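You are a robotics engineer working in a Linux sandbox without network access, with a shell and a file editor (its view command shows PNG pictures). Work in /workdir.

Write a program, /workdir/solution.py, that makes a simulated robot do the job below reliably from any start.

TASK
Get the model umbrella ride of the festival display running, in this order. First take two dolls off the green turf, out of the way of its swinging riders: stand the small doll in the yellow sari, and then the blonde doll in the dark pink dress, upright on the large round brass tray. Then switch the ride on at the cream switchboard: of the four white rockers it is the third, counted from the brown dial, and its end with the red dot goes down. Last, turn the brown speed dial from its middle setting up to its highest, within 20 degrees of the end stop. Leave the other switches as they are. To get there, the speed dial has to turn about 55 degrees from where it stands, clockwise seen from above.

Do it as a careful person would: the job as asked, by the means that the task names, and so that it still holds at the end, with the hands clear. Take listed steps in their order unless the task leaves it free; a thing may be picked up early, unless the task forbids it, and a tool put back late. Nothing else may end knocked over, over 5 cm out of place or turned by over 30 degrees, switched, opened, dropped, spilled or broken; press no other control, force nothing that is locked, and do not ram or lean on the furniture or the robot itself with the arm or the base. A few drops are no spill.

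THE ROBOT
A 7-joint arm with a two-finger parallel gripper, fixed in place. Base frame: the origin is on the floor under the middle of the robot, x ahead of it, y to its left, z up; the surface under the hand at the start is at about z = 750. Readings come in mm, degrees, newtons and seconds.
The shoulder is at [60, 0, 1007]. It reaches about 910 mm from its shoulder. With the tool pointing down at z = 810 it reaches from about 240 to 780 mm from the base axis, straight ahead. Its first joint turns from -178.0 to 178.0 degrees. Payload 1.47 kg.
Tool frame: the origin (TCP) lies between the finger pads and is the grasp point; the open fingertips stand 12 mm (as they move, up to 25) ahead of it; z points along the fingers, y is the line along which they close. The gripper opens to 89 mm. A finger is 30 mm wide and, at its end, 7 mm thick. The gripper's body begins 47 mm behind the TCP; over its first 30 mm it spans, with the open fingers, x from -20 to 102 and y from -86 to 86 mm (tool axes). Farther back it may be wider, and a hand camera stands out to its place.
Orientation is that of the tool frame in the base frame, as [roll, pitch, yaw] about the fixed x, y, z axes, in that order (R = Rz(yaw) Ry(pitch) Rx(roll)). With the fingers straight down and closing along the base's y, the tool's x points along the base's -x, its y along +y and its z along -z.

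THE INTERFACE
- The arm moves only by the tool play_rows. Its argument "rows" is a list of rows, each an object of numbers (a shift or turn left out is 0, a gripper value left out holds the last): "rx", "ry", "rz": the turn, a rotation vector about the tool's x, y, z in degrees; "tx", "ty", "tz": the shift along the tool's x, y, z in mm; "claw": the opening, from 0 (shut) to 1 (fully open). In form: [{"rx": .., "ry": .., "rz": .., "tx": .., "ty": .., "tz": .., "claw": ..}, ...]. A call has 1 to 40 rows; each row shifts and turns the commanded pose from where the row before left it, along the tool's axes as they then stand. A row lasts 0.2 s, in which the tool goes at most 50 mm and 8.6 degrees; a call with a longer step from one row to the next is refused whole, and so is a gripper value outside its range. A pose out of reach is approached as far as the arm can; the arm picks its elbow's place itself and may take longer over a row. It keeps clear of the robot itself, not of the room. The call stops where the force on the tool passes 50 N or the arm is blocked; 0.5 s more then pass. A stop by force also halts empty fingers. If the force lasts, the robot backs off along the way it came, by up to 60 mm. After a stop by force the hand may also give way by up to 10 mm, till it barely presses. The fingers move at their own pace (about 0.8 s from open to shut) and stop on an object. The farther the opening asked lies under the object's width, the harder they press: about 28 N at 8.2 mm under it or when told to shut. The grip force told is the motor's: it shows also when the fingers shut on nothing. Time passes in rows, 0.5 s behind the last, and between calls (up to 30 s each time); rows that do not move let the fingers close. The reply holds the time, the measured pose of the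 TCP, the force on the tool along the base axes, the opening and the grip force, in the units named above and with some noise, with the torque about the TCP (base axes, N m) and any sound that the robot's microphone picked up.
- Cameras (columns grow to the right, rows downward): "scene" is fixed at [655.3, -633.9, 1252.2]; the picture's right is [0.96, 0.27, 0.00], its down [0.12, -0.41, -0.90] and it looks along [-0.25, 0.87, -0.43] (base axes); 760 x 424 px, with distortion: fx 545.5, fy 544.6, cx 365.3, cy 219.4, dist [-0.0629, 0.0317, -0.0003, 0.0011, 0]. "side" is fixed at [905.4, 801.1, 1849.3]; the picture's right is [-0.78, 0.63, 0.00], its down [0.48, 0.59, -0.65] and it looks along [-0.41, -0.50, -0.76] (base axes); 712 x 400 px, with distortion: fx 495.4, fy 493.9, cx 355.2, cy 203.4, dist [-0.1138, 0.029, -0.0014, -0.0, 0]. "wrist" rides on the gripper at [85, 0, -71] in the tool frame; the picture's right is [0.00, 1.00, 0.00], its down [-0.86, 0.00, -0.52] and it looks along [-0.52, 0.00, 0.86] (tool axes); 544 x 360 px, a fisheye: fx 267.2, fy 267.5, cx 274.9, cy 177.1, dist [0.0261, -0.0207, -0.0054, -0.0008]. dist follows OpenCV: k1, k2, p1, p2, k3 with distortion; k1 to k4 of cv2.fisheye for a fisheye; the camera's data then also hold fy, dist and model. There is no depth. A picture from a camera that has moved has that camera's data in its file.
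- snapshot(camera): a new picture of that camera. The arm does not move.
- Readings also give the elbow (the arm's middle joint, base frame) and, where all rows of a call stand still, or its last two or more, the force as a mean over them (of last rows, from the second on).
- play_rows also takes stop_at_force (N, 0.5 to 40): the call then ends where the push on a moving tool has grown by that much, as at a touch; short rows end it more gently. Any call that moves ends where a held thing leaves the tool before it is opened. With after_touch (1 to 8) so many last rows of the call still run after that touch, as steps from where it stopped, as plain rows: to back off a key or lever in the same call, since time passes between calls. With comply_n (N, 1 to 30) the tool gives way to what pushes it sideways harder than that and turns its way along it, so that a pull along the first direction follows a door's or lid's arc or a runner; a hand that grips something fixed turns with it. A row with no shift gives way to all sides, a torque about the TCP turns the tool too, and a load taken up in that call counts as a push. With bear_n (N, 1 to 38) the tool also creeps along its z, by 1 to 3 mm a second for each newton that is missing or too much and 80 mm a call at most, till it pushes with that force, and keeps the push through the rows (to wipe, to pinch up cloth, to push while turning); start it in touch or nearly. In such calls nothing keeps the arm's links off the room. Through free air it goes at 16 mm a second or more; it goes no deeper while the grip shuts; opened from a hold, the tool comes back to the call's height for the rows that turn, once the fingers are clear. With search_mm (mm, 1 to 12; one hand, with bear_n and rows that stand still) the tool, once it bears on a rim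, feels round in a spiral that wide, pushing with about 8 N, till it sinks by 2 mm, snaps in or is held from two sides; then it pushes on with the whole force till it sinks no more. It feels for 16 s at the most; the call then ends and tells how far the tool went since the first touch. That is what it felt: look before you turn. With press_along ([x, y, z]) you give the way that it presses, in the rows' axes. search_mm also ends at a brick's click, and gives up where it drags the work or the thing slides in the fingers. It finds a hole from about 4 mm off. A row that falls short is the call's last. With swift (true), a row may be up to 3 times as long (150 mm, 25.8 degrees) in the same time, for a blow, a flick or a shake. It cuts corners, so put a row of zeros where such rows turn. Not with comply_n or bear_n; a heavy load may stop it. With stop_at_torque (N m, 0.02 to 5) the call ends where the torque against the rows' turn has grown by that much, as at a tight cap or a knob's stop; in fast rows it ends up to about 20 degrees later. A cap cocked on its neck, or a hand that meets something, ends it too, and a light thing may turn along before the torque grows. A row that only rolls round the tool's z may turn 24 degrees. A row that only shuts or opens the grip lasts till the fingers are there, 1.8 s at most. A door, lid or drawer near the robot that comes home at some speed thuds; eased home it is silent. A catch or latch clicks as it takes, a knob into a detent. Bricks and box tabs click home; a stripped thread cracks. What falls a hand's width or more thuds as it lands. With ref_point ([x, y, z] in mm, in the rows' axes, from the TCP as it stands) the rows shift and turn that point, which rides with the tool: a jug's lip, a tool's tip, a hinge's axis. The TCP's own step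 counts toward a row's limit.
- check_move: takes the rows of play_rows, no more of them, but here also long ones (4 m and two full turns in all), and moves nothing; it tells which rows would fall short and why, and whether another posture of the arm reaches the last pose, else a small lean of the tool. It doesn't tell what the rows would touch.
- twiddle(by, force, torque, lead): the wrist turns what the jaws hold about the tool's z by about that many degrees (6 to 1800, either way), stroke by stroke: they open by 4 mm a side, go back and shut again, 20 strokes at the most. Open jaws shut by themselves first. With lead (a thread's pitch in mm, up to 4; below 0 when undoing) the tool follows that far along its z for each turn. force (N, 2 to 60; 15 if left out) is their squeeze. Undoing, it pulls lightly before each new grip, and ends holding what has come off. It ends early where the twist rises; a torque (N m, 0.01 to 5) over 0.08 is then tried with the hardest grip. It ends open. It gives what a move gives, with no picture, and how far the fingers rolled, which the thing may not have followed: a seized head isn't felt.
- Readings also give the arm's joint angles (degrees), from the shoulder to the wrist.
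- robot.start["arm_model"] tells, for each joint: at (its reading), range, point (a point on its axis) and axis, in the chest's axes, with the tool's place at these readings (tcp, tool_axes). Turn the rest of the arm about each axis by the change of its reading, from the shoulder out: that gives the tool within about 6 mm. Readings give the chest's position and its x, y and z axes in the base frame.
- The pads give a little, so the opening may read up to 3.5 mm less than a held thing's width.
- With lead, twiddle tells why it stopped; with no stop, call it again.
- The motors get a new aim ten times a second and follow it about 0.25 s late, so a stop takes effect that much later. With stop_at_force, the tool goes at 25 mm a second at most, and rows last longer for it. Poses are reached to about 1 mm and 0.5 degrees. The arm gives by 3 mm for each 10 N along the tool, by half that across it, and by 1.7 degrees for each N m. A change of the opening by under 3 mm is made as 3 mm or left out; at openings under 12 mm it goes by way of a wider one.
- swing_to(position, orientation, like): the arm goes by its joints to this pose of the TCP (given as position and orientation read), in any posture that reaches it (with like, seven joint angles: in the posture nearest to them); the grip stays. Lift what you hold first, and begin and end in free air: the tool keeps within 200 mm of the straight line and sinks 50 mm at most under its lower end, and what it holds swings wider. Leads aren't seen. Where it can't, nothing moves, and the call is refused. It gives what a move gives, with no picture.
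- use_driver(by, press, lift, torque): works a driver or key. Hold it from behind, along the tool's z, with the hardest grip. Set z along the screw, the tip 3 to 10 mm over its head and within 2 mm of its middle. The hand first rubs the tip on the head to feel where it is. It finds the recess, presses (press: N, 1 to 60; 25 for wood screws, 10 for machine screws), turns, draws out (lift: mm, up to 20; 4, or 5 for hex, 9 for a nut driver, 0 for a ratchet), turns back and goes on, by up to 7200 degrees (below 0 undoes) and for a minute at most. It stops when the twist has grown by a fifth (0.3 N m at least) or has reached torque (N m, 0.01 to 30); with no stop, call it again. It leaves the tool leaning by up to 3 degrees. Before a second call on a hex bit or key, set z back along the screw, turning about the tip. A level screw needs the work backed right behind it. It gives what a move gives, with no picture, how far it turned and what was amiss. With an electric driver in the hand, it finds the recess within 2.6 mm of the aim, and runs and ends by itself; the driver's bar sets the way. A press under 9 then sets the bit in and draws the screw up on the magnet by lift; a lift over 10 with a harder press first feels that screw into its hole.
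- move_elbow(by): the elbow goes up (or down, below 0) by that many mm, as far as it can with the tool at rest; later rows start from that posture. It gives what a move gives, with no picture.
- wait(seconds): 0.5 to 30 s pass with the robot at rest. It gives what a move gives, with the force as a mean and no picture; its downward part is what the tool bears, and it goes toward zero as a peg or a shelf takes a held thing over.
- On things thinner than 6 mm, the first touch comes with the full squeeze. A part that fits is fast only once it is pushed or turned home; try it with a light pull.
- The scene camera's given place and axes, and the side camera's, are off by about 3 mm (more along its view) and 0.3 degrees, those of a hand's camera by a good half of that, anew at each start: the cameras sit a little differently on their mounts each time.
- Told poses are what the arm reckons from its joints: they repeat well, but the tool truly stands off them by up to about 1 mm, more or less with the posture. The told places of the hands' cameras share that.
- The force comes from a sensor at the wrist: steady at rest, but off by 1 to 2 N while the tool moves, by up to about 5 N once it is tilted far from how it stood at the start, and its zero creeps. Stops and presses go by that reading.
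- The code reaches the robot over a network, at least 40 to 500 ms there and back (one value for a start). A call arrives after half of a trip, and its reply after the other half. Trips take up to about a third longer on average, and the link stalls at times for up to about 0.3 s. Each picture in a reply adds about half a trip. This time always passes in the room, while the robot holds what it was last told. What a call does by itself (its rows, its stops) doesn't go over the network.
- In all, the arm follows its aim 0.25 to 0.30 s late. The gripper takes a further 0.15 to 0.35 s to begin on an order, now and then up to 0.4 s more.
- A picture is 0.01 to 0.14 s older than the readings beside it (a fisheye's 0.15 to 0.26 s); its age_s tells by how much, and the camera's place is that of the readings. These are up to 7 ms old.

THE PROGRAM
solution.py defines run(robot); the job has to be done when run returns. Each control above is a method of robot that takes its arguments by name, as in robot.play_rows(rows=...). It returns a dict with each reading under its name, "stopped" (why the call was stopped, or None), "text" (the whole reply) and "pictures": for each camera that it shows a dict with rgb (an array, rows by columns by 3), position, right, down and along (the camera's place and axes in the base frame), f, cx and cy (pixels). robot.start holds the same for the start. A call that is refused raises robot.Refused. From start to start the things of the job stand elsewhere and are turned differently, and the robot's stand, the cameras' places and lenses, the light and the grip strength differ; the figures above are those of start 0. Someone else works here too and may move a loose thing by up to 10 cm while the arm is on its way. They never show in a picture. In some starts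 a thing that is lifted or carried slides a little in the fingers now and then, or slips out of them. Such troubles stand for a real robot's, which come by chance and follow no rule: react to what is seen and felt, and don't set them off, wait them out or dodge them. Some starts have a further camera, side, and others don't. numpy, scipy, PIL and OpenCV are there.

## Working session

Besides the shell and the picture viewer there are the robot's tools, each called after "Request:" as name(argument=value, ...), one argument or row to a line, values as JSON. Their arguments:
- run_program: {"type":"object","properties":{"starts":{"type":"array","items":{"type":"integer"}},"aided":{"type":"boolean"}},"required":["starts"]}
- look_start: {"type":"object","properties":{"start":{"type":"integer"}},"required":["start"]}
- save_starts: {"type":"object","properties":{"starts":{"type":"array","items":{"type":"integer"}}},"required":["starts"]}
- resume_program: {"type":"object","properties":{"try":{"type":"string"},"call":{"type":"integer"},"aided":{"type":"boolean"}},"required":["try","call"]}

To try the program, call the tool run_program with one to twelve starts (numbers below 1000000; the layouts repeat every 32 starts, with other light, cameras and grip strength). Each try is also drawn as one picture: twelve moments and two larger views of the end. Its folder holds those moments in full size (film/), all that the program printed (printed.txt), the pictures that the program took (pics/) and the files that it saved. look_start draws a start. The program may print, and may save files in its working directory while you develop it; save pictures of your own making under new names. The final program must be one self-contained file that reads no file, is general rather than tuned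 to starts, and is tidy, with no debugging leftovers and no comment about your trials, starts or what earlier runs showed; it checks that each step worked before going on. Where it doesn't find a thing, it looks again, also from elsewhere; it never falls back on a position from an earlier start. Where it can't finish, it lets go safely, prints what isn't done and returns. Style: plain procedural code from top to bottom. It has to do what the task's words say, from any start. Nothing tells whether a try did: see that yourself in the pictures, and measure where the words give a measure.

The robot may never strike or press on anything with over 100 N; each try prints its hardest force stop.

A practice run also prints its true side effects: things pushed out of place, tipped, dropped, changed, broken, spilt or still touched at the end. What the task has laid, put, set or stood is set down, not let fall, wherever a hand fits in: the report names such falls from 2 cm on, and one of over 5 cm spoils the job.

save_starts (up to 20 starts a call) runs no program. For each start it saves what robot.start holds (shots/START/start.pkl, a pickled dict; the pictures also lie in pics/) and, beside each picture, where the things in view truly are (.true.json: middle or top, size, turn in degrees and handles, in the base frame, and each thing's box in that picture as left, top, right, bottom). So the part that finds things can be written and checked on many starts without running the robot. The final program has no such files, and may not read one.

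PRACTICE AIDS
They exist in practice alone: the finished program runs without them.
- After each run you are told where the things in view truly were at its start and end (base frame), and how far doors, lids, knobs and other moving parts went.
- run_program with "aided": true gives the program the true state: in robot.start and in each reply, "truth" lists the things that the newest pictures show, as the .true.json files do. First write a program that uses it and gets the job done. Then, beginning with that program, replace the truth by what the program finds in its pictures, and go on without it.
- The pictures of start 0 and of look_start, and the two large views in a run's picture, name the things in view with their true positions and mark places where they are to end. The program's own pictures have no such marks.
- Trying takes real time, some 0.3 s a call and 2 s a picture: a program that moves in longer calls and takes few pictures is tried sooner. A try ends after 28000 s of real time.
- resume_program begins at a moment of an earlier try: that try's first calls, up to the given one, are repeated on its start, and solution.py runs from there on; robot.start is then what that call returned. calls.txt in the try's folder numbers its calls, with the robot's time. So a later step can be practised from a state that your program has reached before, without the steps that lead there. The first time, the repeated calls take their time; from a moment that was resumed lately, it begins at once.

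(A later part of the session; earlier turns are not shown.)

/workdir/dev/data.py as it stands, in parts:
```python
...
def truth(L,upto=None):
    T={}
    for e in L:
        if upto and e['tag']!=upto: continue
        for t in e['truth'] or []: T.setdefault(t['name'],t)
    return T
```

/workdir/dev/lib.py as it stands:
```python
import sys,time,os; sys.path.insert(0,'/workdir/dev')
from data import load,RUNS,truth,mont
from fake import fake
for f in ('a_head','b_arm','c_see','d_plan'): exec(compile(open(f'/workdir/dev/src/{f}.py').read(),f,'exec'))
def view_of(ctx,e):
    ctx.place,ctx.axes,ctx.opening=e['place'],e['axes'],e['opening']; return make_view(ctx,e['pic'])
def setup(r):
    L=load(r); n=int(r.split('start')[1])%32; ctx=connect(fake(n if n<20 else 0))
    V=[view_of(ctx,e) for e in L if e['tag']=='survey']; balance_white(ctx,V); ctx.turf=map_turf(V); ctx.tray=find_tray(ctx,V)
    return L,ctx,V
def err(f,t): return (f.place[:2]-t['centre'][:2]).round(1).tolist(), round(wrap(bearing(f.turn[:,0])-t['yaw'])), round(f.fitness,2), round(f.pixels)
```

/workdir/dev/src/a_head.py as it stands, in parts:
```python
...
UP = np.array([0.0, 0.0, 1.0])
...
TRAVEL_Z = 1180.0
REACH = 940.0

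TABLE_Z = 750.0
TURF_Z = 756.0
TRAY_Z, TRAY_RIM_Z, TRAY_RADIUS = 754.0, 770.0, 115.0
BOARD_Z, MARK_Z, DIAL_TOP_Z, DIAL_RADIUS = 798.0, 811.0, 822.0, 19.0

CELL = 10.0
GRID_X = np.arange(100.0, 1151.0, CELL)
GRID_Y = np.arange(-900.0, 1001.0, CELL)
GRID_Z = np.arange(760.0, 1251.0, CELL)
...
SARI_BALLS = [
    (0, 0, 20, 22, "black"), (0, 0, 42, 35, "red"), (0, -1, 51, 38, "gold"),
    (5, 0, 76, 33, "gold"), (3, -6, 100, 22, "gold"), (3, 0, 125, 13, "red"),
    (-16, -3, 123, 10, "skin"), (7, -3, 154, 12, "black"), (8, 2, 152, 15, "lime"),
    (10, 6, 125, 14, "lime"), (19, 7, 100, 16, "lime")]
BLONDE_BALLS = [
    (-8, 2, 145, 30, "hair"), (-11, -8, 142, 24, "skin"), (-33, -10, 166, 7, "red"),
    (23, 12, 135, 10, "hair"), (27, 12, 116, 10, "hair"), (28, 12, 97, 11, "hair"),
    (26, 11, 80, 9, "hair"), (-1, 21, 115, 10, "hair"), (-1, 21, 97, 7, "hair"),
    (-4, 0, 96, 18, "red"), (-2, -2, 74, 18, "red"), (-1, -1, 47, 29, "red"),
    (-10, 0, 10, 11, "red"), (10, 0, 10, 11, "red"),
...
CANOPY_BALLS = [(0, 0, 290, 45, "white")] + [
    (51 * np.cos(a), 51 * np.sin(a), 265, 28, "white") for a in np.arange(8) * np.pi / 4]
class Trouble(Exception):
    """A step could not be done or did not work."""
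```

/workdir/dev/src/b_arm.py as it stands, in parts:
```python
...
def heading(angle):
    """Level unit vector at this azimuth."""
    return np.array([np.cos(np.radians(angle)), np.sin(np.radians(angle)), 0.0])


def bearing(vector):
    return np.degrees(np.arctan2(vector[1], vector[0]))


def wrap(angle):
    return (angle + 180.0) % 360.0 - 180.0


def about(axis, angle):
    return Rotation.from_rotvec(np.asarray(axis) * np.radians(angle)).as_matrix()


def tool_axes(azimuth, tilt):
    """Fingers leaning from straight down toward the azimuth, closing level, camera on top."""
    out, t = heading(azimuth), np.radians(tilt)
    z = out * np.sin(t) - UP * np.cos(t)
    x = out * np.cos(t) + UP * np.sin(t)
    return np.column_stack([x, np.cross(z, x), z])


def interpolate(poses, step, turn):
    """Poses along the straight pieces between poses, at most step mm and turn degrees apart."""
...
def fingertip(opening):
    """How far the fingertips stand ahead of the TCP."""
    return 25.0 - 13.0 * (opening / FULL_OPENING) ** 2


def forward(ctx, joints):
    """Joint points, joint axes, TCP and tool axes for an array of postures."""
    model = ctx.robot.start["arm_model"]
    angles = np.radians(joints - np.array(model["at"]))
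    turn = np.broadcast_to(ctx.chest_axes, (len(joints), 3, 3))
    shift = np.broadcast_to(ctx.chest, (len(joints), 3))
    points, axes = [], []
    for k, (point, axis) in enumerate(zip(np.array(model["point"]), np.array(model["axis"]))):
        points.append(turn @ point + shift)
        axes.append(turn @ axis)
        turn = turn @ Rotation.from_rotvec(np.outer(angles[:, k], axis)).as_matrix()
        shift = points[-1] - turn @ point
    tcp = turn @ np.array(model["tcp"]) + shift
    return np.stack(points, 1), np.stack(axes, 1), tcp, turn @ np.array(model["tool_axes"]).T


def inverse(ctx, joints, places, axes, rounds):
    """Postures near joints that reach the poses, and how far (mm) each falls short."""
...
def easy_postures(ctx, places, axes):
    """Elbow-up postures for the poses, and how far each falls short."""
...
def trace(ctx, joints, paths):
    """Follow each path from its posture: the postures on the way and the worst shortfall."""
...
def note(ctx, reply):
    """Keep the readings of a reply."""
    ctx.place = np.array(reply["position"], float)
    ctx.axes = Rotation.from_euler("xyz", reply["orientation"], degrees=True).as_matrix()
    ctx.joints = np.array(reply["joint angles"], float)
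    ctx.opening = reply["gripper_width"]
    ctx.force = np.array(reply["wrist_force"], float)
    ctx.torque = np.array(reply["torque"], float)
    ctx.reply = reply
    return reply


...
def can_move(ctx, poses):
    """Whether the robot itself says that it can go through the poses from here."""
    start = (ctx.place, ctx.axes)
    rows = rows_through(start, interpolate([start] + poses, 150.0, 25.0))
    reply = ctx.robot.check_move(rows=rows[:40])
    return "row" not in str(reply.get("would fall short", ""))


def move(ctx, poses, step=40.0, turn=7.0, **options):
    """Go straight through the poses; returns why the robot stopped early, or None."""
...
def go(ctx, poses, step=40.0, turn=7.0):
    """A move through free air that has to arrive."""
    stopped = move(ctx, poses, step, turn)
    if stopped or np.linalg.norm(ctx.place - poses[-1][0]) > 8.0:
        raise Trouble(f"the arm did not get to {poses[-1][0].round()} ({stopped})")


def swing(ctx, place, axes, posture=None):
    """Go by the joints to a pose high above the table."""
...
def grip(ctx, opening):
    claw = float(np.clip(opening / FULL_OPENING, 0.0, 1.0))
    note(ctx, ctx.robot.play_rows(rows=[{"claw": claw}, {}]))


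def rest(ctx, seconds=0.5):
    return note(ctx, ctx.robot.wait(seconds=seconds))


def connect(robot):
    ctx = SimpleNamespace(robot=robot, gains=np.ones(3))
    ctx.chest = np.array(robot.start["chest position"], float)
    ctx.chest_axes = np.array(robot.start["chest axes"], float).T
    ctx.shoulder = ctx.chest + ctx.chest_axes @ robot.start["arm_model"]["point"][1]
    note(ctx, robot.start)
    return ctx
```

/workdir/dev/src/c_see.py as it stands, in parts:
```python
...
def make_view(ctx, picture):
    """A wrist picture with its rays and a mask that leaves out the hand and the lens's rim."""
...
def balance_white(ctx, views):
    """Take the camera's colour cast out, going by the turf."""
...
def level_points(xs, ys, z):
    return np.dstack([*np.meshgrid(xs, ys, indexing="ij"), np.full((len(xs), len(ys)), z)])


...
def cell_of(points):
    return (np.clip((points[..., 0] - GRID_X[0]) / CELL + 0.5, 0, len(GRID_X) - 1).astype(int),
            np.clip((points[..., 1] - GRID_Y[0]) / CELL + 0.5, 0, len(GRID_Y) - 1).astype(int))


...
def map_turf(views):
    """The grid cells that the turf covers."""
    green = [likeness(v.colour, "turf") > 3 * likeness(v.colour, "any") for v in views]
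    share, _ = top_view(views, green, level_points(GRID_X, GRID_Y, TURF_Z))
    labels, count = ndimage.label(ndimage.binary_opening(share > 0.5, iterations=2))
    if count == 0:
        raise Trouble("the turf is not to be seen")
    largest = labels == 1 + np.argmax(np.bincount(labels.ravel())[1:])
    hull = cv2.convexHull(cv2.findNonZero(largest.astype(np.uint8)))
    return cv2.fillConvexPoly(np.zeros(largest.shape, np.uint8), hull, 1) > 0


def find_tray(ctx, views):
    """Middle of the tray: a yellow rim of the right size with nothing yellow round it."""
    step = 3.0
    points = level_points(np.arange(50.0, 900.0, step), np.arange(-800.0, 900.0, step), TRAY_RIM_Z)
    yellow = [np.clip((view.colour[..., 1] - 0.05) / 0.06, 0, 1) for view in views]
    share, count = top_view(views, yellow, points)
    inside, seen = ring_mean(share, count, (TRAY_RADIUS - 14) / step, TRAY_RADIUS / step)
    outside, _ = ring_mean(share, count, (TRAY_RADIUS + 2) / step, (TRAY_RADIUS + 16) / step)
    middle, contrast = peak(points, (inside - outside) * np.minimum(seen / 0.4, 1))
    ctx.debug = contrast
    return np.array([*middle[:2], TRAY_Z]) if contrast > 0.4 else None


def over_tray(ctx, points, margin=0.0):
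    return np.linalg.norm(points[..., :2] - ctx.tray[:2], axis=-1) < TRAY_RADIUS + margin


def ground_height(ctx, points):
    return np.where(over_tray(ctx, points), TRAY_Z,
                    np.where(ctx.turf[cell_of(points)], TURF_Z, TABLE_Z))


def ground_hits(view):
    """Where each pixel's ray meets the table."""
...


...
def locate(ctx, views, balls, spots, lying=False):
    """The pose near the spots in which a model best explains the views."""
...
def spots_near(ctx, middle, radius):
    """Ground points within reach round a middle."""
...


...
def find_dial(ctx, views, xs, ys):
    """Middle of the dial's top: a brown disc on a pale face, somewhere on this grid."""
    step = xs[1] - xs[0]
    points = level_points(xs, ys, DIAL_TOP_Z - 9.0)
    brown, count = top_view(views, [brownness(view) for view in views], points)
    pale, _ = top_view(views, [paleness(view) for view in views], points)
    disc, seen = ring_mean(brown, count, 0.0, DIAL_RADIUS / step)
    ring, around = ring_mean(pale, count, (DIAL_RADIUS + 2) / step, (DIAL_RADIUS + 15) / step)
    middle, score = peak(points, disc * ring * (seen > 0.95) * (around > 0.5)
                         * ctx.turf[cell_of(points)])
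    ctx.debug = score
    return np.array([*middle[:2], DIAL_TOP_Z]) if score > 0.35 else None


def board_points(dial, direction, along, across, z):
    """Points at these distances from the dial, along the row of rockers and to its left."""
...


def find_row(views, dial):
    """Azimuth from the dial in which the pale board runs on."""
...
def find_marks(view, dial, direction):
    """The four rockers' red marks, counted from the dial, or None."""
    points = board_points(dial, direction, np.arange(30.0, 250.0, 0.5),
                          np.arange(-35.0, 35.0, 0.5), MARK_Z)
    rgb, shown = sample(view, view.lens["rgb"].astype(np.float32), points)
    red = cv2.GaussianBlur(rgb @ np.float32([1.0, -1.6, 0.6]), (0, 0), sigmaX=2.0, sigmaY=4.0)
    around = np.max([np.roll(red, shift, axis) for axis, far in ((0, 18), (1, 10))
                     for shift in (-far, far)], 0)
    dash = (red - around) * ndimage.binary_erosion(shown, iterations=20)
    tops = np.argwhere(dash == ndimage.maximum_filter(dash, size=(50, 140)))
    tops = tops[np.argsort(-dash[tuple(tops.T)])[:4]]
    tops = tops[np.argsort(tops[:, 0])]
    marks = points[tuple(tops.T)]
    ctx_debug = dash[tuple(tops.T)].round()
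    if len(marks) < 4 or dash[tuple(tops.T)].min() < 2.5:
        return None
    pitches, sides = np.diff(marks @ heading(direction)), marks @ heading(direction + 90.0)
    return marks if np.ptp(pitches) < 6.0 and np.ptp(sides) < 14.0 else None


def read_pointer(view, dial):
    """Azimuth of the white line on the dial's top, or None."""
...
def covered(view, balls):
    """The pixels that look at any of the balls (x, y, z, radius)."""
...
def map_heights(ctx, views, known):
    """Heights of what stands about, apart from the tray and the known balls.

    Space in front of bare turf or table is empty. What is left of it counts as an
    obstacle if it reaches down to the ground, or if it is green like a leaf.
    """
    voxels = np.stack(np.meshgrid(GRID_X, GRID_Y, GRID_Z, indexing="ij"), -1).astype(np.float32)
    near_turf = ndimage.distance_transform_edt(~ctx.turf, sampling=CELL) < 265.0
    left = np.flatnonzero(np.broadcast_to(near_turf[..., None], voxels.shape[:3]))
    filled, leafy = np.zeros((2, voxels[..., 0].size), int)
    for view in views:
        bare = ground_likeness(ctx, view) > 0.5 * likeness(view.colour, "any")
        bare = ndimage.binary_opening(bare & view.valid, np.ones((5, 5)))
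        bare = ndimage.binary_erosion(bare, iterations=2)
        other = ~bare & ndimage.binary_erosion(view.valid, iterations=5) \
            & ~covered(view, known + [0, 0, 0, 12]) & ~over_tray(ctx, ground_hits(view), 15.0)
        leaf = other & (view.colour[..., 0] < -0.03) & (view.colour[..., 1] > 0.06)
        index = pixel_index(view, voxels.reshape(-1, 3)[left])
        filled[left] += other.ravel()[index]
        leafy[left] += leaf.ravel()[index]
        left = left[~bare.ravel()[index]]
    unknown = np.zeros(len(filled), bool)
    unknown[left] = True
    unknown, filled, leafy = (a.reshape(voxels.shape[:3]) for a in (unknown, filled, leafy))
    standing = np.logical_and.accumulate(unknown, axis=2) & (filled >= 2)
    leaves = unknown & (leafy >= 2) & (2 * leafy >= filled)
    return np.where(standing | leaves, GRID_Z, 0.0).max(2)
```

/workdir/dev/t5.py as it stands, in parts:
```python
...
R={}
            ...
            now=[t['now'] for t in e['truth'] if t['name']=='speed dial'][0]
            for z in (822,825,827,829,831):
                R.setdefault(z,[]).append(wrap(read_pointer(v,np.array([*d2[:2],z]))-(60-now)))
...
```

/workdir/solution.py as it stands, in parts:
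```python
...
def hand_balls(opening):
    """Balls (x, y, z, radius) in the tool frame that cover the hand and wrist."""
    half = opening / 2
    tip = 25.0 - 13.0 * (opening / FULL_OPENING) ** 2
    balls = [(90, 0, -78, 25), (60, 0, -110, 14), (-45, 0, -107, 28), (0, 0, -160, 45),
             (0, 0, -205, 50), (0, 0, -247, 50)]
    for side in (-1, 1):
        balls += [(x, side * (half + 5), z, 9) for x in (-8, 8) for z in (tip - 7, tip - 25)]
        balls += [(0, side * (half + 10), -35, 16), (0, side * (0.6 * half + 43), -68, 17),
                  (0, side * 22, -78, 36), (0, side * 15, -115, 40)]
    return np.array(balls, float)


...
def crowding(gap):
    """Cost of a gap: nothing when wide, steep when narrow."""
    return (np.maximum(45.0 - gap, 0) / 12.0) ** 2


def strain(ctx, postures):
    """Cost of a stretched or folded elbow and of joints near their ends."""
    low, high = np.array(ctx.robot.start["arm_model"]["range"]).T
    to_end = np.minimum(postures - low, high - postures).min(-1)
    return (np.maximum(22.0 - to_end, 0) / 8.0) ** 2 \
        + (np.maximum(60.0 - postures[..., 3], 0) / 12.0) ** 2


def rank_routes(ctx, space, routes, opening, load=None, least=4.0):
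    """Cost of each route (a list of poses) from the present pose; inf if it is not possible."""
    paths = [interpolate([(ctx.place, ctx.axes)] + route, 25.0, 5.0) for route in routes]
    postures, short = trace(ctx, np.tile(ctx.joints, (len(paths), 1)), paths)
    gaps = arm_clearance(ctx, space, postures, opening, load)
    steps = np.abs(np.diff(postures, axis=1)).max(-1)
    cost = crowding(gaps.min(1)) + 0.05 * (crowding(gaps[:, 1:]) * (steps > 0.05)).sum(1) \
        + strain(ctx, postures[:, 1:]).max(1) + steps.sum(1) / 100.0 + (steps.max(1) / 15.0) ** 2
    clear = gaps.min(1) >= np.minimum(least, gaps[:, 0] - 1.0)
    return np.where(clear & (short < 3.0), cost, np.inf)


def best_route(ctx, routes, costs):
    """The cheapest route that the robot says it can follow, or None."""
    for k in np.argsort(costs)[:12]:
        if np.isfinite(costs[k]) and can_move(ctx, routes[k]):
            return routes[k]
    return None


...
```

```bash
cd /workdir/dev; sed -i 's/for z in (822,825,827,829,831)/for z in (815,817,818,819,820)/; /^L=load/d' t5.py; python t5.py
python - <<'E'
import re
s=open('src/c_see.py').read()
s=s.replace('''    labels, count = ndimage.label(ndimage.binary_opening(share > 0.5, iterations=2))
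    if count == 0:
        raise Trouble("the turf is not to be seen")
    largest = labels == 1 + np.argmax(np.bincount(labels.ravel())[1:])
    hull = cv2.convexHull(cv2.findNonZero(largest.astype(np.uint8)))
    return cv2.fillConvexPoly(np.zeros(largest.shape, np.uint8), hull, 1) > 0
''','''    labels, _ = ndimage.label(ndimage.binary_opening(share > 0.5, np.ones((2, 2))))
    patches = ((labels > 0) & (np.bincount(labels.ravel())[labels] >= 25)).astype(np.uint8)
    if not patches.any():
        raise Trouble("the turf is not to be seen")
    return cv2.fillConvexPoly(patches, cv2.convexHull(cv2.findNonZero(patches)), 1) > 0
''')
s=s.replace("DIAL_TOP_Z - 9.0","DIAL_TOP_Z - 6.0").replace("    ctx_debug = dash[tuple(tops.T)].round()\n","").replace("    ctx.debug = score\n","").replace("    ctx.debug = contrast\n","")
s=s.replace('''        bare = ndimage.binary_opening(bare & view.valid, np.ones((5, 5)))
''','''        bare |= ndimage.binary_closing(bare, np.ones((7, 7))) & edge[cell_of(ground_hits(view))]
        bare = ndimage.binary_opening(bare & view.valid, np.ones((5, 5)))
''').replace('''    left = np.flatnonzero(np.broadcast''','''    edge = ndimage.morphological_gradient(ctx.turf.astype(np.uint8), size=5) > 0
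    left = np.flatnonzero(np.broadcast''')
s=s.replace('''    return np.where(standing | leaves, GRID_Z, 0.0).max(2)''','''    return ndimage.grey_opening(np.where(standing | leaves, GRID_Z, 0.0).max(2), size=(2, 2))''')
open('src/c_see.py','w').write(s)
s=open('src/a_head.py').read()
s=s.replace("798.0, 811.0, 822.0, 19.0","798.0, 810.0, 818.0, 19.0")
open('src/a_head.py','w').write(s)
s=open('src/b_arm.py').read()
s=s.replace('''    note(ctx, robot.start)
''','''    note(ctx, robot.start)
    lens = robot.start["pictures"]["wrist"]
    ctx.camera = (np.array(lens["position"]) - ctx.place) @ ctx.axes
    ctx.camera_axes = ctx.axes.T @ np.array([lens["right"], lens["down"], lens["along"]]).T
''').replace('''    ctx.force = np''','''    ctx.squeeze = reply["grasp_force"]
    ctx.force = np''').replace('''    ctx.torque = np.array(reply["torque"], float)\n''','')
open('src/b_arm.py','w').write(s)
E
cat > src/d_plan.py <<'E'


# ---------------------------------------------------------------- planning

def hand_balls(opening):
    """Balls (x, y, z, radius) in the tool frame that cover the hand and wrist."""
    half, tip = opening / 2, fingertip(opening)
    balls = [(90, 0, -78, 25), (60, 0, -110, 14), (-45, 0, -107, 28), (0, 0, -160, 45),
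             (0, 0, -205, 50), (0, 0, -247, 50)]
    for side in (-1, 1):
        balls += [(x, side * (half + 5), z, 9) for x in (-8, 8) for z in (tip - 7, tip - 25)]
        balls += [(0, side * (half + 10), -35, 16), (0, side * (0.6 * half + 43), -68, 17),
                  (0, side * 22, -78, 36), (0, side * 15, -115, 40)]
    return np.array(balls, float)


def placed_balls(balls, place, turn):
    """A model's balls (x, y, z, radius) in this pose."""
    return np.array([[*(place + turn @ ball[:3]), ball[3]] for ball in balls])


def doll_balls(dolls):
    """The balls of those dolls whose place is known."""
    heaps = [placed_balls(doll.balls, doll.pose.place, doll.pose.turn) for doll in dolls if doll.pose]
    return np.vstack(heaps + [np.zeros((0, 4))])


def map_room(ctx, ride_radius):
    """Work out each voxel's distance from the nearest thing that stands about."""
    ground = level_points(GRID_X, GRID_Y, 0.0)
    from_ride = np.linalg.norm(ground[..., :2] - ctx.ride[:2], axis=-1)
    along, across = ((ground - ctx.dial) @ heading(ctx.row + a) for a in (0.0, 90.0))
    heights = np.max([ctx.heights, 1045.0 * (from_ride < ride_radius), 1095.0 * (from_ride < 55.0),
                      815.0 * ((np.abs(along - 100.0) < 150.0) & (np.abs(across) < 60.0))], 0)
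    ctx.room = ndimage.distance_transform_edt(GRID_Z > heights[..., None], sampling=CELL) - CELL / 2


def clearance(ctx, dolls, centres, radii):
    """Gap between each ball and the obstacles, among which these dolls count."""
    index = (centres.reshape(-1, 3) - [GRID_X[0], GRID_Y[0], GRID_Z[0]]) / CELL
    gap = ndimage.map_coordinates(ctx.room, index.T, order=1, mode="nearest")
    gap = gap.reshape(centres.shape[:-1]) + np.maximum(centres[..., 2] - GRID_Z[-1], 0)
    for *centre, radius in doll_balls(dolls):
        gap = np.minimum(gap, np.linalg.norm(centres - centre, axis=-1) - radius)
    return gap - radii


def hand_clearance(ctx, dolls, places, axes, opening, load=None):
    """Least gap of the hand and its load (balls in the tool frame) in each pose."""
    hand = hand_balls(opening)
    balls = hand if load is None else np.vstack([hand, load])
    centres = places[..., None, :] + balls[:, :3] @ np.swapaxes(axes, -1, -2)
    floor = np.where(over_tray(ctx, centres, 12.0) & ~over_tray(ctx, centres, -28.0), TRAY_RIM_Z, TURF_Z)
    above_floor = (centres[..., 2] - balls[:, 3] - floor)[..., :len(hand)].min(-1)
    return np.minimum(np.minimum(clearance(ctx, dolls, centres, balls[:, 3]),
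                                 column_clearance(ctx, centres, balls[:, 3])).min(-1),
                      3.0 * above_floor)


def column_clearance(ctx, centres, radii):
    """Gap between each ball and the robot's own column."""
    beside = np.linalg.norm(centres[..., :2] - ctx.shoulder[:2], axis=-1) - 75.0
    return np.maximum(beside, centres[..., 2] - ctx.shoulder[2] - 60.0) - radii


def arm_clearance(ctx, dolls, postures, opening, load=None):
    """Least gap of forearm, hand and load in each posture."""
    points, _, places, axes = forward(ctx, postures.reshape(-1, 7))
    shares = np.linspace(0, 1, 6)[:, None]
    forearm = points[:, 3:4] * (1 - shares) + points[:, 5:6] * shares
    gap = np.min([clearance(ctx, dolls, forearm, 62.0), column_clearance(ctx, forearm, 62.0),
                  forearm[..., 2] - 62.0 - TRAY_RIM_Z], (0, 2))
    gap = np.minimum(gap, hand_clearance(ctx, dolls, places, axes, opening, load))
    return gap.reshape(postures.shape[:-1])


def crowding(gap):
    """Cost of a gap: nothing when wide, steep when narrow."""
    return (np.maximum(45.0 - gap, 0) / 12.0) ** 2 + 2.0 * np.maximum(8.0 - gap, 0)


def strain(ctx, postures):
    """Cost of a stretched or folded elbow and of joints near their ends."""
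    low, high = np.array(ctx.robot.start["arm_model"]["range"]).T
    to_end = np.minimum(postures - low, high - postures).min(-1)
    return (np.maximum(22.0 - to_end, 0) / 8.0) ** 2 \
        + (np.maximum(60.0 - postures[..., 3], 0) / 12.0) ** 2


def rank_poses(ctx, dolls, places, axes, opening, load=None, back=0.0):
    """Cost of being in each pose, and back from it along the fingers; inf if it is not possible."""
    postures, short = easy_postures(ctx, places, axes)
    gap, cost = arm_clearance(ctx, dolls, postures, opening, load), strain(ctx, postures)
    if back:
        behind, missed = inverse(ctx, postures, places - back * axes[:, :, 2], axes, 8)
        gap = np.minimum(gap, arm_clearance(ctx, dolls, behind, opening))
        cost, short = np.maximum(cost, strain(ctx, behind)), np.maximum(short, missed)
    cost = cost + crowding(gap) + np.abs(postures - ctx.joints).max(1) / 150.0
    return np.where((short < 1.0) & (gap > 0.0), cost, np.inf)


def rank_routes(ctx, dolls, routes, load=None):
    """Cost of each route (a list of poses) from the present pose; inf if it is not possible."""
    paths = [interpolate([(ctx.place, ctx.axes)] + route, 25.0, 5.0) for route in routes]
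    postures, short = trace(ctx, np.tile(ctx.joints, (len(paths), 1)), paths)
    gaps = arm_clearance(ctx, dolls, postures, ctx.opening, load)
    steps = np.abs(np.diff(postures, axis=1)).max(-1)
    cost = crowding(gaps.min(1)) + 0.05 * (crowding(gaps[:, 1:]) * (steps > 0.05)).sum(1) \
        + strain(ctx, postures[:, 1:]).max(1) + steps.sum(1) / 100.0 + (steps.max(1) / 15.0) ** 2
    clear = gaps.min(1) >= np.minimum(4.0, np.minimum(gaps[:, 0], gaps[:, -1]) - 4.0)
    return np.where(clear & (short < 3.0), cost, np.inf)


def best_route(ctx, routes, costs):
    """The cheapest route that the robot says it can follow, or None."""
    for k in np.argsort(costs)[:12]:
        if np.isfinite(costs[k]) and can_move(ctx, routes[k]):
            return routes[k]
    return None


def crossings(start, goal):
    """Ways across from start to goal, straight or round a bend: the three poses of each."""
    (p0, r0), (p1, r1) = start, goal
    across = np.cross(UP, p1 - p0)
    across /= max(np.linalg.norm(across), 1.0)
    turn = wrap(bearing(r1[:, 1]) - bearing(r0[:, 1]))
    ways = []
    for bend in (0.0, -60.0, 60.0, -130.0, 130.0, -210.0, 210.0):
        for swung in (turn, turn - 360.0 * np.sign(turn))[:1 + (abs(turn) > 120.0)]:
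            halves = [about(UP, swung / 2) @ r0, about(UP, -swung / 2) @ r1]
            middle = Rotation.from_matrix(halves).mean().as_matrix()
            ways.append([start, ((p0 + p1) / 2 + bend * across, middle), goal])
    return ways


def low_route(ctx, dolls, way, load):
    """The way with a load, raised only where something has to be passed over; and what that costs."""
    path = [way[0]] + interpolate(way, 30.0, 10.0)
    places, axes = np.array([p for p, _ in path]), np.array([r for _, r in path])
    lifts = np.arange(0.0, 241.0, 20.0)
    raised = places[:, None] + lifts[:, None] * UP
    costs = crowding(hand_clearance(ctx, dolls, raised, axes[:, None], ctx.opening, load)) + lifts / 25.0
    climbs = (np.abs(lifts - lifts[:, None]) / 40.0) ** 2
    for k in range(len(path) - 2, -1, -1):
        costs[k] += (costs[k + 1] + climbs).min(1)
    levels = [np.argmin(costs[0])]
    for row in costs[1:]:
        levels.append(np.argmin(row + climbs[levels[-1]]))
    route = [(raised[k, level], axes[k]) for k, level in enumerate(levels)]
    return route + [way[-1]], lifts[levels].max() / 40.0 + lifts[levels].sum() / 400.0


def route_to(ctx, dolls, goal):
    """A clear route for the empty hand: straight, or up, across and down."""
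    start = (ctx.place, ctx.axes)
    routes = [[goal]]
    for z in (1000.0, 1090.0, TRAVEL_Z):
        ends = [(np.array([*place[:2], max(z, place[2])]), axes) for place, axes in (start, goal)]
        routes += [way + [goal] for way in crossings(*ends)]
    return best_route(ctx, routes, rank_routes(ctx, dolls, routes))


def high_pose(ctx, azimuth, radius=430.0, tilt=38.0):
    """A pose well above everything, with the camera looking down."""
    place = ctx.shoulder + radius * heading(azimuth)
    return np.array([*place[:2], TRAVEL_Z + (radius - 430.0) / 10.0]), tool_axes(azimuth, tilt)


def withdraw(ctx):
    """Take the empty hand up above everything."""
    if ctx.place[2] > TRAVEL_Z - 25.0:
        return
    goals = [high_pose(ctx, bearing(ctx.place - ctx.shoulder)),
             (np.array([*ctx.place[:2], TRAVEL_Z]), ctx.axes)]
    routes = (route_to(ctx, ctx.dolls, goal) for goal in goals)
    go(ctx, next(filter(None, routes), goals[1:]))


def travel(ctx, place, axes):
    """Bring the empty hand to a pose, if need be by way of a fresh posture high up."""
    route = route_to(ctx, ctx.dolls, (place, axes))
    if route is None:
        withdraw(ctx)
        swing(ctx, *high_pose(ctx, bearing(place - ctx.shoulder)))
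        route = route_to(ctx, ctx.dolls, (place, axes))
    if route is None:
        raise Trouble(f"there is no clear way to {place.round()}")
    go(ctx, route)


def viewpoints(ctx, target, distance, elevation, earlier):
    """Poses from which the camera sees the target, the best first and unlike the earlier views."""
    grid = np.array(np.meshgrid(np.arange(0, 360, 20), [-12, 0, 12], [1.0, 1.3], np.arange(-75, 76, 15),
                                [15, 30, 45, 60])).reshape(5, -1).T
    side, higher, farther, turn, tilt = grid.T
    slope = np.radians(elevation + higher)
    outward = np.array([heading(a) for a in side]) * np.cos(slope)[:, None] + np.outer(np.sin(slope), UP)
    eyes = target + distance * farther[:, None] * outward
    axes = np.array([tool_axes(*a) for a in zip(bearing((eyes - ctx.shoulder).T) + turn, tilt)])
    right, down, ahead = (-outward[:, None] @ axes @ ctx.camera_axes)[:, 0].T
    sideways, upward = np.degrees(np.arctan2([right, -down], ahead))
    cost = (sideways / 30.0) ** 2 + ((upward - 8.0) / 12.0) ** 2 + (higher / 12.0) ** 2 \
        + 6.0 * (farther - 1.0) + (turn / 75.0) ** 2
    for view in earlier:
        before = (view.eye - target) / np.linalg.norm(view.eye - target)
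        cost += np.maximum(42.0 - np.degrees(np.arccos(np.minimum(outward @ before, 1.0))), 0) / 4.0
    keep = (np.abs(sideways) < 38.0) & (upward > -4.0) & (upward < 22.0)
    eyes, axes, outward, cost = eyes[keep], axes[keep], outward[keep], cost[keep]
    sight = target + outward[:, None] * np.linspace(70.0, distance, 8)[:, None]
    cost += 0.5 * crowding(clearance(ctx, [], sight, 0.0).min(1))
    places = eyes - axes @ ctx.camera
    cost += rank_poses(ctx, ctx.dolls, places, axes, FULL_OPENING)
    return [(places[k], axes[k]) for k in np.argsort(cost)[:4] if np.isfinite(cost[k])]
E
cat > src/e_task.py <<'E'


# ---------------------------------------------------------------- looking

def look(ctx):
    rest(ctx)
    return make_view(ctx, ctx.robot.snapshot(camera="wrist")["pictures"]["wrist"])


def look_at(ctx, target, distance, elevation, earlier=()):
    """Go where the target is well seen, and take a view."""
    for place, axes in viewpoints(ctx, target, distance, elevation, earlier):
        route = route_to(ctx, ctx.dolls, (place, axes))
        if route:
            go(ctx, route)
            return look(ctx)
    withdraw(ctx)
    swing(ctx, *high_pose(ctx, bearing(target - ctx.shoulder) + 12.0 * len(earlier)))
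    return look(ctx)


def sweep(ctx, stations):
    """Views of the whole table from high up."""
    views = []
    for station in stations:
        swing(ctx, *high_pose(ctx, *station))
        views.append(look(ctx))
    return views


def sighting(ctx, doll, views, middle, radius, may_lie=True):
    """The doll's pose within the radius of a middle, standing or lying, or None."""
    others = doll_balls([other for other in ctx.dolls if other is not doll])
    views = [SimpleNamespace(**{**vars(view), "valid": view.valid & ~covered(view, others)})
             for view in views]
    spots = spots_near(ctx, middle, radius)
    if len(spots) == 0:
        return None
    pose = locate(ctx, views, doll.balls, spots)
    if may_lie:
        fallen = locate(ctx, views, doll.balls, spots, lying=True)
        same = np.linalg.norm(middle_of(fallen) - middle_of(pose)) < 130.0
        better = fallen.total > 1.05 * pose.total if same else fallen.fitness > pose.fitness
        if better and not is_upright(fallen):
            pose = fallen
    return pose if pose.fitness > (1.0 if ctx.turf[cell_of(pose.place)] else 0.4) else None


def middle_of(pose):
    return pose.place + 85.0 * pose.turn[:, 2]


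def is_upright(pose):
    return pose.turn[2, 2] > np.cos(np.radians(30.0))


def survey(ctx):
    """Find everything that the job needs and map what stands in the way."""
    go(ctx, [(np.array([*ctx.place[:2], TRAVEL_Z]), ctx.axes)])
    views = []
    for stations in SWEEPS:
        views += sweep(ctx, stations)
        balance_white(ctx, views)
        ctx.turf = map_turf(views)
        ctx.tray = find_tray(views)
        ctx.dial = find_dial(ctx, views, np.arange(200.0, 1000.0, 3.0), np.arange(-850.0, 950.0, 3.0))
        if ctx.tray is None or ctx.dial is None:
            missing = "the tray" if ctx.tray is None else "the dial"
            continue
        ride = locate(ctx, views, CANOPY_BALLS, spots_near(ctx, ctx.shoulder, REACH))
        missing = "the ride" if ride.fitness < 0.5 else None
        for doll in ctx.dolls:
            doll.pose = sighting(ctx, doll, views, ctx.shoulder, REACH, may_lie=False)
            missing = missing if doll.pose else doll.name
        if not missing:
            break
    else:
        raise Trouble(f"{missing} is not to be found")
    ctx.ride, ctx.row = ride.place, find_row(views, ctx.dial)
    board = board_points(ctx.dial, ctx.row, np.arange(-15.0, 221.0, 39.0), np.array([-25.0, 25.0]), 778.0)
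    known = np.vstack([doll_balls(ctx.dolls), np.insert(board.reshape(-1, 3), 3, 40.0, axis=1)])
    ctx.heights = map_heights(ctx, views, known)
    map_room(ctx, RIDE_RADIUS)


def find_again(ctx, doll, middle, radius):
    """Look for a doll round a middle, from several sides, and then all over the table."""
    target, views = np.array([*middle[:2], TURF_Z + 70.0]), []
    for k in range(3):
        views.append(look_at(ctx, target, 220.0 + radius, 50.0, views))
        pose = sighting(ctx, doll, views, middle, radius) if k else None
        if pose:
            doll.pose = pose
            return
    for stations in SWEEPS:
        withdraw(ctx)
        views += sweep(ctx, stations)
        doll.pose = sighting(ctx, doll, views, ctx.shoulder, REACH)
        if doll.pose:
            return
    raise Trouble(f"{doll.name} is not to be found")


def check_tray(ctx, views):
    """Take the tray's place from these views, or look for it again."""
    for _ in range(3):
        tray = find_tray(views)
        if tray is not None and np.linalg.norm(tray - ctx.tray) < 200.0:
            ctx.tray = tray
            return
        views = views + [look_at(ctx, ctx.tray, 420.0, 65.0, views)]
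    raise Trouble("the tray is not to be found")


# ---------------------------------------------------------------- dolls

def others_than(ctx, doll):
    return [other for other in ctx.dolls if other is not doll]


def grip_point(doll):
    return doll.pose.place + doll.pose.turn @ doll.hold


def plan_grasp(ctx, doll):
    """Tool axes for taking a standing doll."""
    point = grip_point(doll)
    turns, tilts = np.array(np.meshgrid(np.arange(-90, 91, 10), np.arange(20, 71, 10))).reshape(2, -1)
    axes = np.array([tool_axes(bearing(point - ctx.shoulder) + a, t) for a, t in zip(turns, tilts)])
    cost = rank_poses(ctx, others_than(ctx, doll), np.tile(point, (len(axes), 1)), axes,
                      FULL_OPENING, back=STAND_OFF)
    cost += (turns / 60.0) ** 2 + ((tilts - 33.0) / 22.0) ** 2
    cost += (axes[:, :, 1] @ doll.pose.turn @ doll.awkward) ** 2
    if not np.isfinite(cost.min()):
        raise Trouble(f"there is no room to take {doll.name}")
    return axes[np.argmin(cost)]


def close_on(ctx, doll):
    """Close the fingers bit by bit till they hold firmly; whether they have the doll."""
    asked = doll.widths[1]
    while asked > 0.0:
        grip(ctx, asked)
        if ctx.squeeze > 12.0 or ctx.opening > asked + 11.0:
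            break
        asked -= 4.0 if ctx.squeeze > 0.6 else 6.0
    if not doll.soft:
        grip(ctx, ctx.opening - 12.0)
    return holds(ctx, doll)


def holds(ctx, doll):
    return doll.widths[0] < ctx.opening < doll.widths[1] + 3.0 and ctx.squeeze > 3.0


def let_go(ctx):
    """Open slowly and draw the fingers back."""
    claws = np.linspace(ctx.opening / FULL_OPENING, 1.0, 14).clip(0.0, 1.0)
    note(ctx, ctx.robot.play_rows(rows=[{"claw": claw} for claw in claws.tolist()] + [{}]))
    ctx.held = None
    for way in (-STAND_OFF * ctx.axes[:, 2], STAND_OFF * UP):
        if can_move(ctx, [(ctx.place + way, ctx.axes)]):
            go(ctx, [(ctx.place + way, ctx.axes)], step=15.0)
            return


def approach(ctx, doll):
    """Bring the open fingers round the doll, looking on the way; False if it is not where it was."""
    axes, views = plan_grasp(ctx, doll), []
    for back, up in ((STAND_OFF + 50.0, 30.0), (STAND_OFF, 0.0)):
        point = grip_point(doll)
        travel(ctx, point - back * axes[:, 2] + up * UP, axes)
        views.append(look(ctx))
        pose = sighting(ctx, doll, views, middle_of(doll.pose), 45.0, may_lie=False)
        if pose is None or np.linalg.norm(pose.place - doll.pose.place) > 15.0:
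            return False
        doll.pose = pose
    point = grip_point(doll)
    go(ctx, [(point - STAND_OFF * axes[:, 2], axes)])
    return not move(ctx, [(point, axes)], step=5.0, stop_at_force=6.0)


def take(ctx, doll):
    """Grasp the doll and lift it a little; whether it hangs firmly in the fingers."""
    if not approach(ctx, doll):
        return False
    if not close_on(ctx, doll):
        let_go(ctx)
        return False
    ctx.held = SimpleNamespace(place=(doll.pose.place - ctx.place) @ ctx.axes,
                               turn=ctx.axes.T @ doll.pose.turn)
    width = ctx.opening
    stopped = move(ctx, [(ctx.place + CARRY_LIFT * UP, ctx.axes)], step=6.0)
    rest(ctx)
    if stopped or not holds(ctx, doll) or abs(ctx.opening - width) > 5.0:
        set_down(ctx, doll)
        return False
    return True


def held_foot(ctx):
    return ctx.place + ctx.axes @ ctx.held.place


def tray_slots(ctx, doll):
    """Places on the tray for the doll that leave room for the other one."""
    other = others_than(ctx, doll)[0].pose.place
    if over_tray(ctx, other):
        return [ctx.tray + 50.0 * heading(bearing(ctx.tray - other) + a) for a in (-20.0, 0.0, 20.0)]
    side = bearing(ctx.tray - ctx.shoulder) + 90.0
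    side += 180.0 * (heading(side) @ (other - ctx.tray) > 0)
    return [ctx.tray + 46.0 * heading(side + a) for a in (-20.0, 0.0, 20.0)]


def carry(ctx, doll, slots):
    """Carry the doll, low, to above one of the slots; False if it was lost on the way."""
    others, load = others_than(ctx, doll), placed_balls(doll.balls, ctx.held.place, ctx.held.turn)
    axes = np.array([about(UP, turn) @ ctx.axes for turn in range(-180, 180, 15) for _ in slots])
    places = np.tile(slots, (24, 1)) - axes @ ctx.held.place
    costs = rank_poses(ctx, others, places, axes, FULL_OPENING, load, back=STAND_OFF)
    routes, extras = [], []
    for k in np.argsort(costs)[:6]:
        for way in crossings((ctx.place, ctx.axes), (places[k] + CARRY_LIFT * UP, axes[k])):
            route, cost = low_route(ctx, others, way, load)
            routes.append(route)
            extras.append(cost + costs[k])
    route = best_route(ctx, routes, rank_routes(ctx, others, routes, load) + extras)
    if route is None:
        raise Trouble(f"there is no clear way to carry {doll.name}")
    for k in range(0, len(route), 8):
        if move(ctx, route[k:k + 8], step=15.0, turn=5.0) or not holds(ctx, doll):
            return False
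    return True


def set_down(ctx, doll):
    """Lower what the fingers hold till it stands, and let go."""
    foot = held_foot(ctx)
    place = np.array([*foot[:2], ground_height(ctx, foot)])
    doll.pose = SimpleNamespace(place=place, turn=ctx.axes @ ctx.held.turn)
    if ctx.squeeze > 1.5 and ctx.opening > 8.0:
        rest(ctx)
        move(ctx, [(ctx.place + place - foot - 1.5 * UP, ctx.axes)], step=2.0, stop_at_force=2.5)
    let_go(ctx)


def bring_to_tray(ctx, doll):
    """Carry the held doll over the tray, following the tray if that has been moved."""
    for _ in range(3):
        if not carry(ctx, doll, tray_slots(ctx, doll)):
            return
        tray = find_tray([look(ctx)])
        if tray is None or not 12.0 < np.linalg.norm(tray - ctx.tray) < 200.0:
            return
        ctx.tray = tray


def stands_on_tray(ctx, doll):
    return is_upright(doll.pose) and over_tray(ctx, doll.pose.place, -38.0)


def stand_on_tray(ctx, doll):
    """Move one doll to the tray, as often as it takes."""
    for _ in range(8):
        if not is_upright(doll.pose):
            raise Trouble(f"{doll.name} has fallen over")
        if take(ctx, doll):
            bring_to_tray(ctx, doll)
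            set_down(ctx, doll)
        find_again(ctx, doll, middle_of(doll.pose), 130.0)
        if stands_on_tray(ctx, doll):
            return
    raise Trouble(f"{doll.name} would not stand on the tray")


# ---------------------------------------------------------------- switch and dial

def read_board(ctx):
    """Look closely at the board: the dial's place is renewed and the rockers' marks returned."""
    views = []
    for _ in range(5):
        views.append(look_at(ctx, ctx.dial + 100.0 * heading(ctx.row), 230.0, 78.0, views))
        dial = close_dial(ctx, views[-1])
        marks = None if dial is None else find_marks(views[-1], dial, ctx.row)
        if marks is not None:
            ctx.dial = dial
            return marks
    raise Trouble("the rockers' red marks are not to be seen")


def close_dial(ctx, view):
    span = np.arange(-60.0, 60.0, 0.7)
    return find_dial(ctx, [view], ctx.dial[0] + span, ctx.dial[1] + span)


def ride_turns(ctx):
    """Whether the riders change their places between pictures."""
    middle = ctx.ride + 125.0 * UP
    views = [look_at(ctx, middle, 430.0, 42.0), look(ctx), look(ctx)]
    riders = covered(views[0], [(*middle, 95.0)]) & views[0].valid
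    changes = [np.abs(view.colour[..., 2] - views[0].colour[..., 2])[riders] for view in views[1:]]
    return riders.any() and max((change > 0.3).mean() for change in changes) > 0.05


def press_rocker(ctx, point):
    """Push down on the point with an edge of the shut fingers, till it clicks."""
    azimuths, tilts = np.array(np.meshgrid([ctx.row - 90.0, ctx.row + 90.0], [15, 22, 30])).reshape(2, -1)
    axes = np.array([tool_axes(*pair) for pair in zip(azimuths, tilts)])
    places = point - axes @ [-15.0, 0.0, fingertip(0.0)]
    cost = rank_poses(ctx, ctx.dolls, places + 30.0 * UP, axes, 0.0) + tilts / 10.0
    if not np.isfinite(cost.min()):
        raise Trouble("the rocker is out of reach")
    place, axes = places[np.argmin(cost)], axes[np.argmin(cost)]
    travel(ctx, place + 70.0 * UP, axes)
    grip(ctx, 0.0)
    go(ctx, [(place + 12.0 * UP, axes)], step=15.0)
    rest(ctx)
    unloaded = ctx.force[2]
    move(ctx, [(place - 8.0 * UP, axes)], step=1.5, stop_at_force=2.0)
    for depth in np.arange(2.0, 20.0, 1.5):
        stopped = move(ctx, [(ctx.place - depth * UP, axes)], step=2.0)
        if stopped or "click" in str(ctx.reply.get("heard")) or ctx.force[2] - unloaded > 42.0:
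            break
    go(ctx, [(place + 70.0 * UP, axes)], step=15.0)
    grip(ctx, FULL_OPENING)


def switch_on(ctx):
    map_room(ctx, SWING_RADIUS)
    for _ in range(3):
        mark = read_board(ctx)[2]
        red_end = heading(ctx.row + 90.0)
        red_end *= np.sign((mark - ctx.dial) @ red_end)
        press_rocker(ctx, mark - 2.0 * red_end)
        if ride_turns(ctx):
            return
    raise Trouble("the ride does not start")


def read_dial(ctx):
    """Look closely at the dial: its place is renewed and its pointer's azimuth returned."""
    views = []
    for _ in range(4):
        views.append(look_at(ctx, ctx.dial, 185.0, 84.0, views))
        dial = close_dial(ctx, views[-1])
        pointer = None if dial is None else read_pointer(views[-1], dial)
        if pointer is not None:
            ctx.dial = dial
            return pointer
    raise Trouble("the dial's pointer is not to be seen")


def twist_dial(ctx, angle):
    """Pinch the dial and turn it clockwise by the angle."""
    opening = 2.0 * DIAL_RADIUS + 24.0
    turns, tilts = np.array(np.meshgrid(np.arange(-45, 46, 15), [8, 15, 22])).reshape(2, -1)
    outward = bearing(ctx.dial - ctx.shoulder)
    cost = (turns / 45.0) ** 2 + tilts / 10.0
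    for share in (-0.5, 0.5):
        axes = np.array([tool_axes(outward + a + share * angle, t) for a, t in zip(turns, tilts)])
        places = ctx.dial + 2.0 * UP - 10.0 * axes[:, :, 2]
        cost = cost + rank_poses(ctx, ctx.dolls, places + 30.0 * UP, axes, opening)
    if not np.isfinite(cost.min()):
        raise Trouble("the dial is out of reach")
    place, axes = places[np.argmin(cost)], axes[np.argmin(cost)]
    grip(ctx, opening)
    travel(ctx, place - 60.0 * axes[:, 2], axes)
    if not move(ctx, [(place, axes)], step=5.0, stop_at_force=6.0):
        grip(ctx, 0.0)
        if abs(ctx.opening - 2.0 * DIAL_RADIUS) < 6.0:
            arm, axes = ctx.place - ctx.dial, ctx.axes
            spins = [about(UP, -a) for a in np.linspace(0.0, angle, 18)[1:]]
            move(ctx, [(ctx.dial + spin @ arm, spin @ axes) for spin in spins], stop_at_torque=1.0)
        grip(ctx, opening)
    go(ctx, [(ctx.place - 60.0 * ctx.axes[:, 2], ctx.axes)], step=15.0)
    grip(ctx, FULL_OPENING)


def turn_up(ctx):
    middle_setting, turned = read_dial(ctx), 0.0
    for _ in range(4):
        twist_dial(ctx, DIAL_TURN - turned)
        turned = wrap(middle_setting - read_dial(ctx))
        if turned > DIAL_TURN - 8.0:
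            return
    raise Trouble(f"the dial has only turned {turned:.0f} degrees")


# ---------------------------------------------------------------- the job

def run(robot):
    ctx = connect(robot)
    sari = SimpleNamespace(name="the doll in the yellow sari", balls=SARI_BALLS, pose=None, soft=True,
                           hold=np.array([3.0, 1.0, 132.0]), widths=(14.0, 60.0), awkward=np.zeros(3))
    blonde = SimpleNamespace(name="the blonde doll", balls=BLONDE_BALLS, pose=None, soft=False,
                             hold=np.array([-8.0, 2.0, 145.0]), widths=(50.0, 78.0),
                             awkward=1.8 * heading(20.0))
    ctx.dolls, ctx.held = [sari, blonde], None
    to_do = ["standing the sari doll on the tray", "standing the blonde doll on the tray",
             "switching the ride on", "turning the dial up"]
    try:
        survey(ctx)
        for doll in ctx.dolls:
            stand_on_tray(ctx, doll)
            to_do.pop(0)
        switch_on(ctx)
        to_do.pop(0)
        turn_up(ctx)
        to_do.pop(0)
        withdraw(ctx)
    except (Trouble, robot.Refused) as trouble:
        print(f"Stopped: {trouble}. Not done: {', '.join(to_do) or 'nothing'}.")
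E
python - <<'E'
s=open('/workdir/dev/src/a_head.py').read()
s=s.replace('''REACH = 940.0
''','''REACH = 940.0
STAND_OFF = 80.0
CARRY_LIFT = 36.0
DIAL_TURN = 54.0

# Places high up to look from: azimuth, distance from the shoulder and tilt of the fingers.
SWEEPS = [
    [(a, 430.0, 38.0) for a in (-45, -15, 15, 45)] + [(a, 620.0, 55.0) for a in (50, 25, 0, -25)],
    [(a, 540.0, 45.0) for a in (-55, -35, -10, 12, 38)] + [(a, 360.0, 28.0) for a in (65, 30, 0, -30)]]
''').replace('''
CELL = 10.0''','''RIDE_RADIUS, SWING_RADIUS = 97.0, 140.0

CELL = 10.0''')
open('/workdir/dev/src/a_head.py','w').write(s)
s=open('/workdir/dev/src/c_see.py').read()
s=s.replace("def find_tray(ctx, views)","def find_tray(views)")
open('/workdir/dev/src/c_see.py','w').write(s)
E
sed -i 's/find_tray(ctx,V)/find_tray(V)/; s/'"'d_plan'"'):/'"'d_plan','e_task'"'):/' lib.py
cat > spy.py <<'E'


# ---- development logging (not part of the final program)
import pickle, time, traceback, functools
_OUT=[]; _PICS=[]; _S=SimpleNamespace(ctx=None,truth={},depth=0,clock=0)
def _say(s): _OUT.append(f"{_S.clock:6.1f} "+"  "*_S.depth+s)
def _t(n):
    t=_S.truth.get(n)
    return '' if not t else f"[{n[:2]} {t['centre'][0]:.0f},{t['centre'][1]:.0f},{t['foot_top_z'][0]:.0f} y{t['yaw']:.0f} t{t['tilt']}]"
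def _fmt(x):
    if isinstance(x,SimpleNamespace):
        if hasattr(x,'fitness'): return f"pose({(x.place+85*x.turn[:,2]).round()} y{bearing(x.turn[:,0]):.0f} t{np.degrees(np.arccos(min(x.turn[2,2],1))):.0f} q{x.fitness:.2f} tot{x.total:.0f})"
        if hasattr(x,'eye'): return f"view{len(_PICS)-1}"
        return ''
    if isinstance(x,np.ndarray): return str(x.round(1).tolist()) if x.size<=3 else (f"az{bearing(x[:,1])-90:.0f} tilt{np.degrees(np.arccos(-x[2,2])):.0f}" if x.shape==(3,3) else str(x[-2].round(1).tolist()))
    return str(x)[:80]
def _wrap(name,state):
    f=globals()[name]
    @functools.wraps(f)
    def g(*a,**k):
        if a and hasattr(a[0],'robot'): _S.ctx=a[0]
        _S.depth+=1; t0=time.process_time()
        try: r=f(*a,**k)
        except Exception as e:
            _S.depth-=1; _say(f"{name} RAISED {e!r}"[:200]); raise
        _S.depth-=1; c=_S.ctx; d=[x for x in a if hasattr(x,'widths')]
        n={'the blonde doll':'blonde doll'}.get(d[0].name,'yellow sari doll') if d else None
        _say(f"{name} -> {_fmt(r)}"+(f" tcp{c.place.round().tolist()} w{c.opening} g{c.squeeze} Fz{c.force[2]}" if state else '')+(' '+_t(n) if n else '')+(f" cpu{time.process_time()-t0:.0f}" if time.process_time()-t0>6 else ''))
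        return r
    globals()[name]=g
for _n in 'locate sighting find_tray plan_grasp ride_turns read_board read_dial find_marks close_dial look_at held_pose'.split():
    if _n in globals() and _n!='locate': _wrap(_n,False)
for _n in 'approach close_on take carry set_down let_go find_again press_rocker twist_dial withdraw survey stand_up turn_upright lay_down'.split():
    if _n in globals(): _wrap(_n,True)
class _Spy:
    def __init__(s,r): s._r=r; s.start=r.start; s.Refused=r.Refused; s.n=0
    def __getattr__(s,n):
        def call(**k):
            r=getattr(s._r,n)(**k); s.n+=1; _S.clock=r.get('clock',_S.clock)
            for t in r.get('truth') or []: _S.truth[t['name']]=t
            if r.get('stopped') or r.get('heard'): _say(f"! call{s.n} {str(r.get('stopped'))[:70]} heard={r.get('heard')} z={r['position'][2]} F={r['wrist_force']} w={r['gripper_width']} {_t('yellow sari doll')}{_t('blonde doll')}")
            if n=='snapshot':
                c=_S.ctx; _PICS.append(dict(tag=str(len(_PICS)),cam=k['camera'],pic=r['pictures'][k['camera']],truth=r.get('truth'),place=c.place,axes=c.axes,opening=c.opening,call=s.n))
            return r
        return call
_run=run
def run(robot):
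    try: _run(_Spy(robot))
    except Exception: _say(traceback.format_exc()); raise
    finally:
        open('log.txt','w').write('\n'.join(_OUT)+'\n'); pickle.dump(_PICS,open('log.pkl','wb'))
        pickle.dump({k:v for k,v in vars(_S.ctx).items() if k not in('robot','room','reply')},open('ctx.pkl','wb'))
E
cat > build.sh <<'E'
cd /workdir; cat dev/src/a_head.py dev/src/b_arm.py dev/src/c_see.py dev/src/d_plan.py dev/src/e_task.py "$@" > solution.py; python -m pyflakes solution.py 2>/dev/null; python -c "import ast;ast.parse(open('solution.py').read())"
E
sh build.sh dev/spy.py
```

```text
815 -3.9 3.5 9.5
817 -1.4 2.1 6.5
818 -0.2 1.9 5.5
819 1.1 2.3 5.0
820 2.3 3.0 7.0
```

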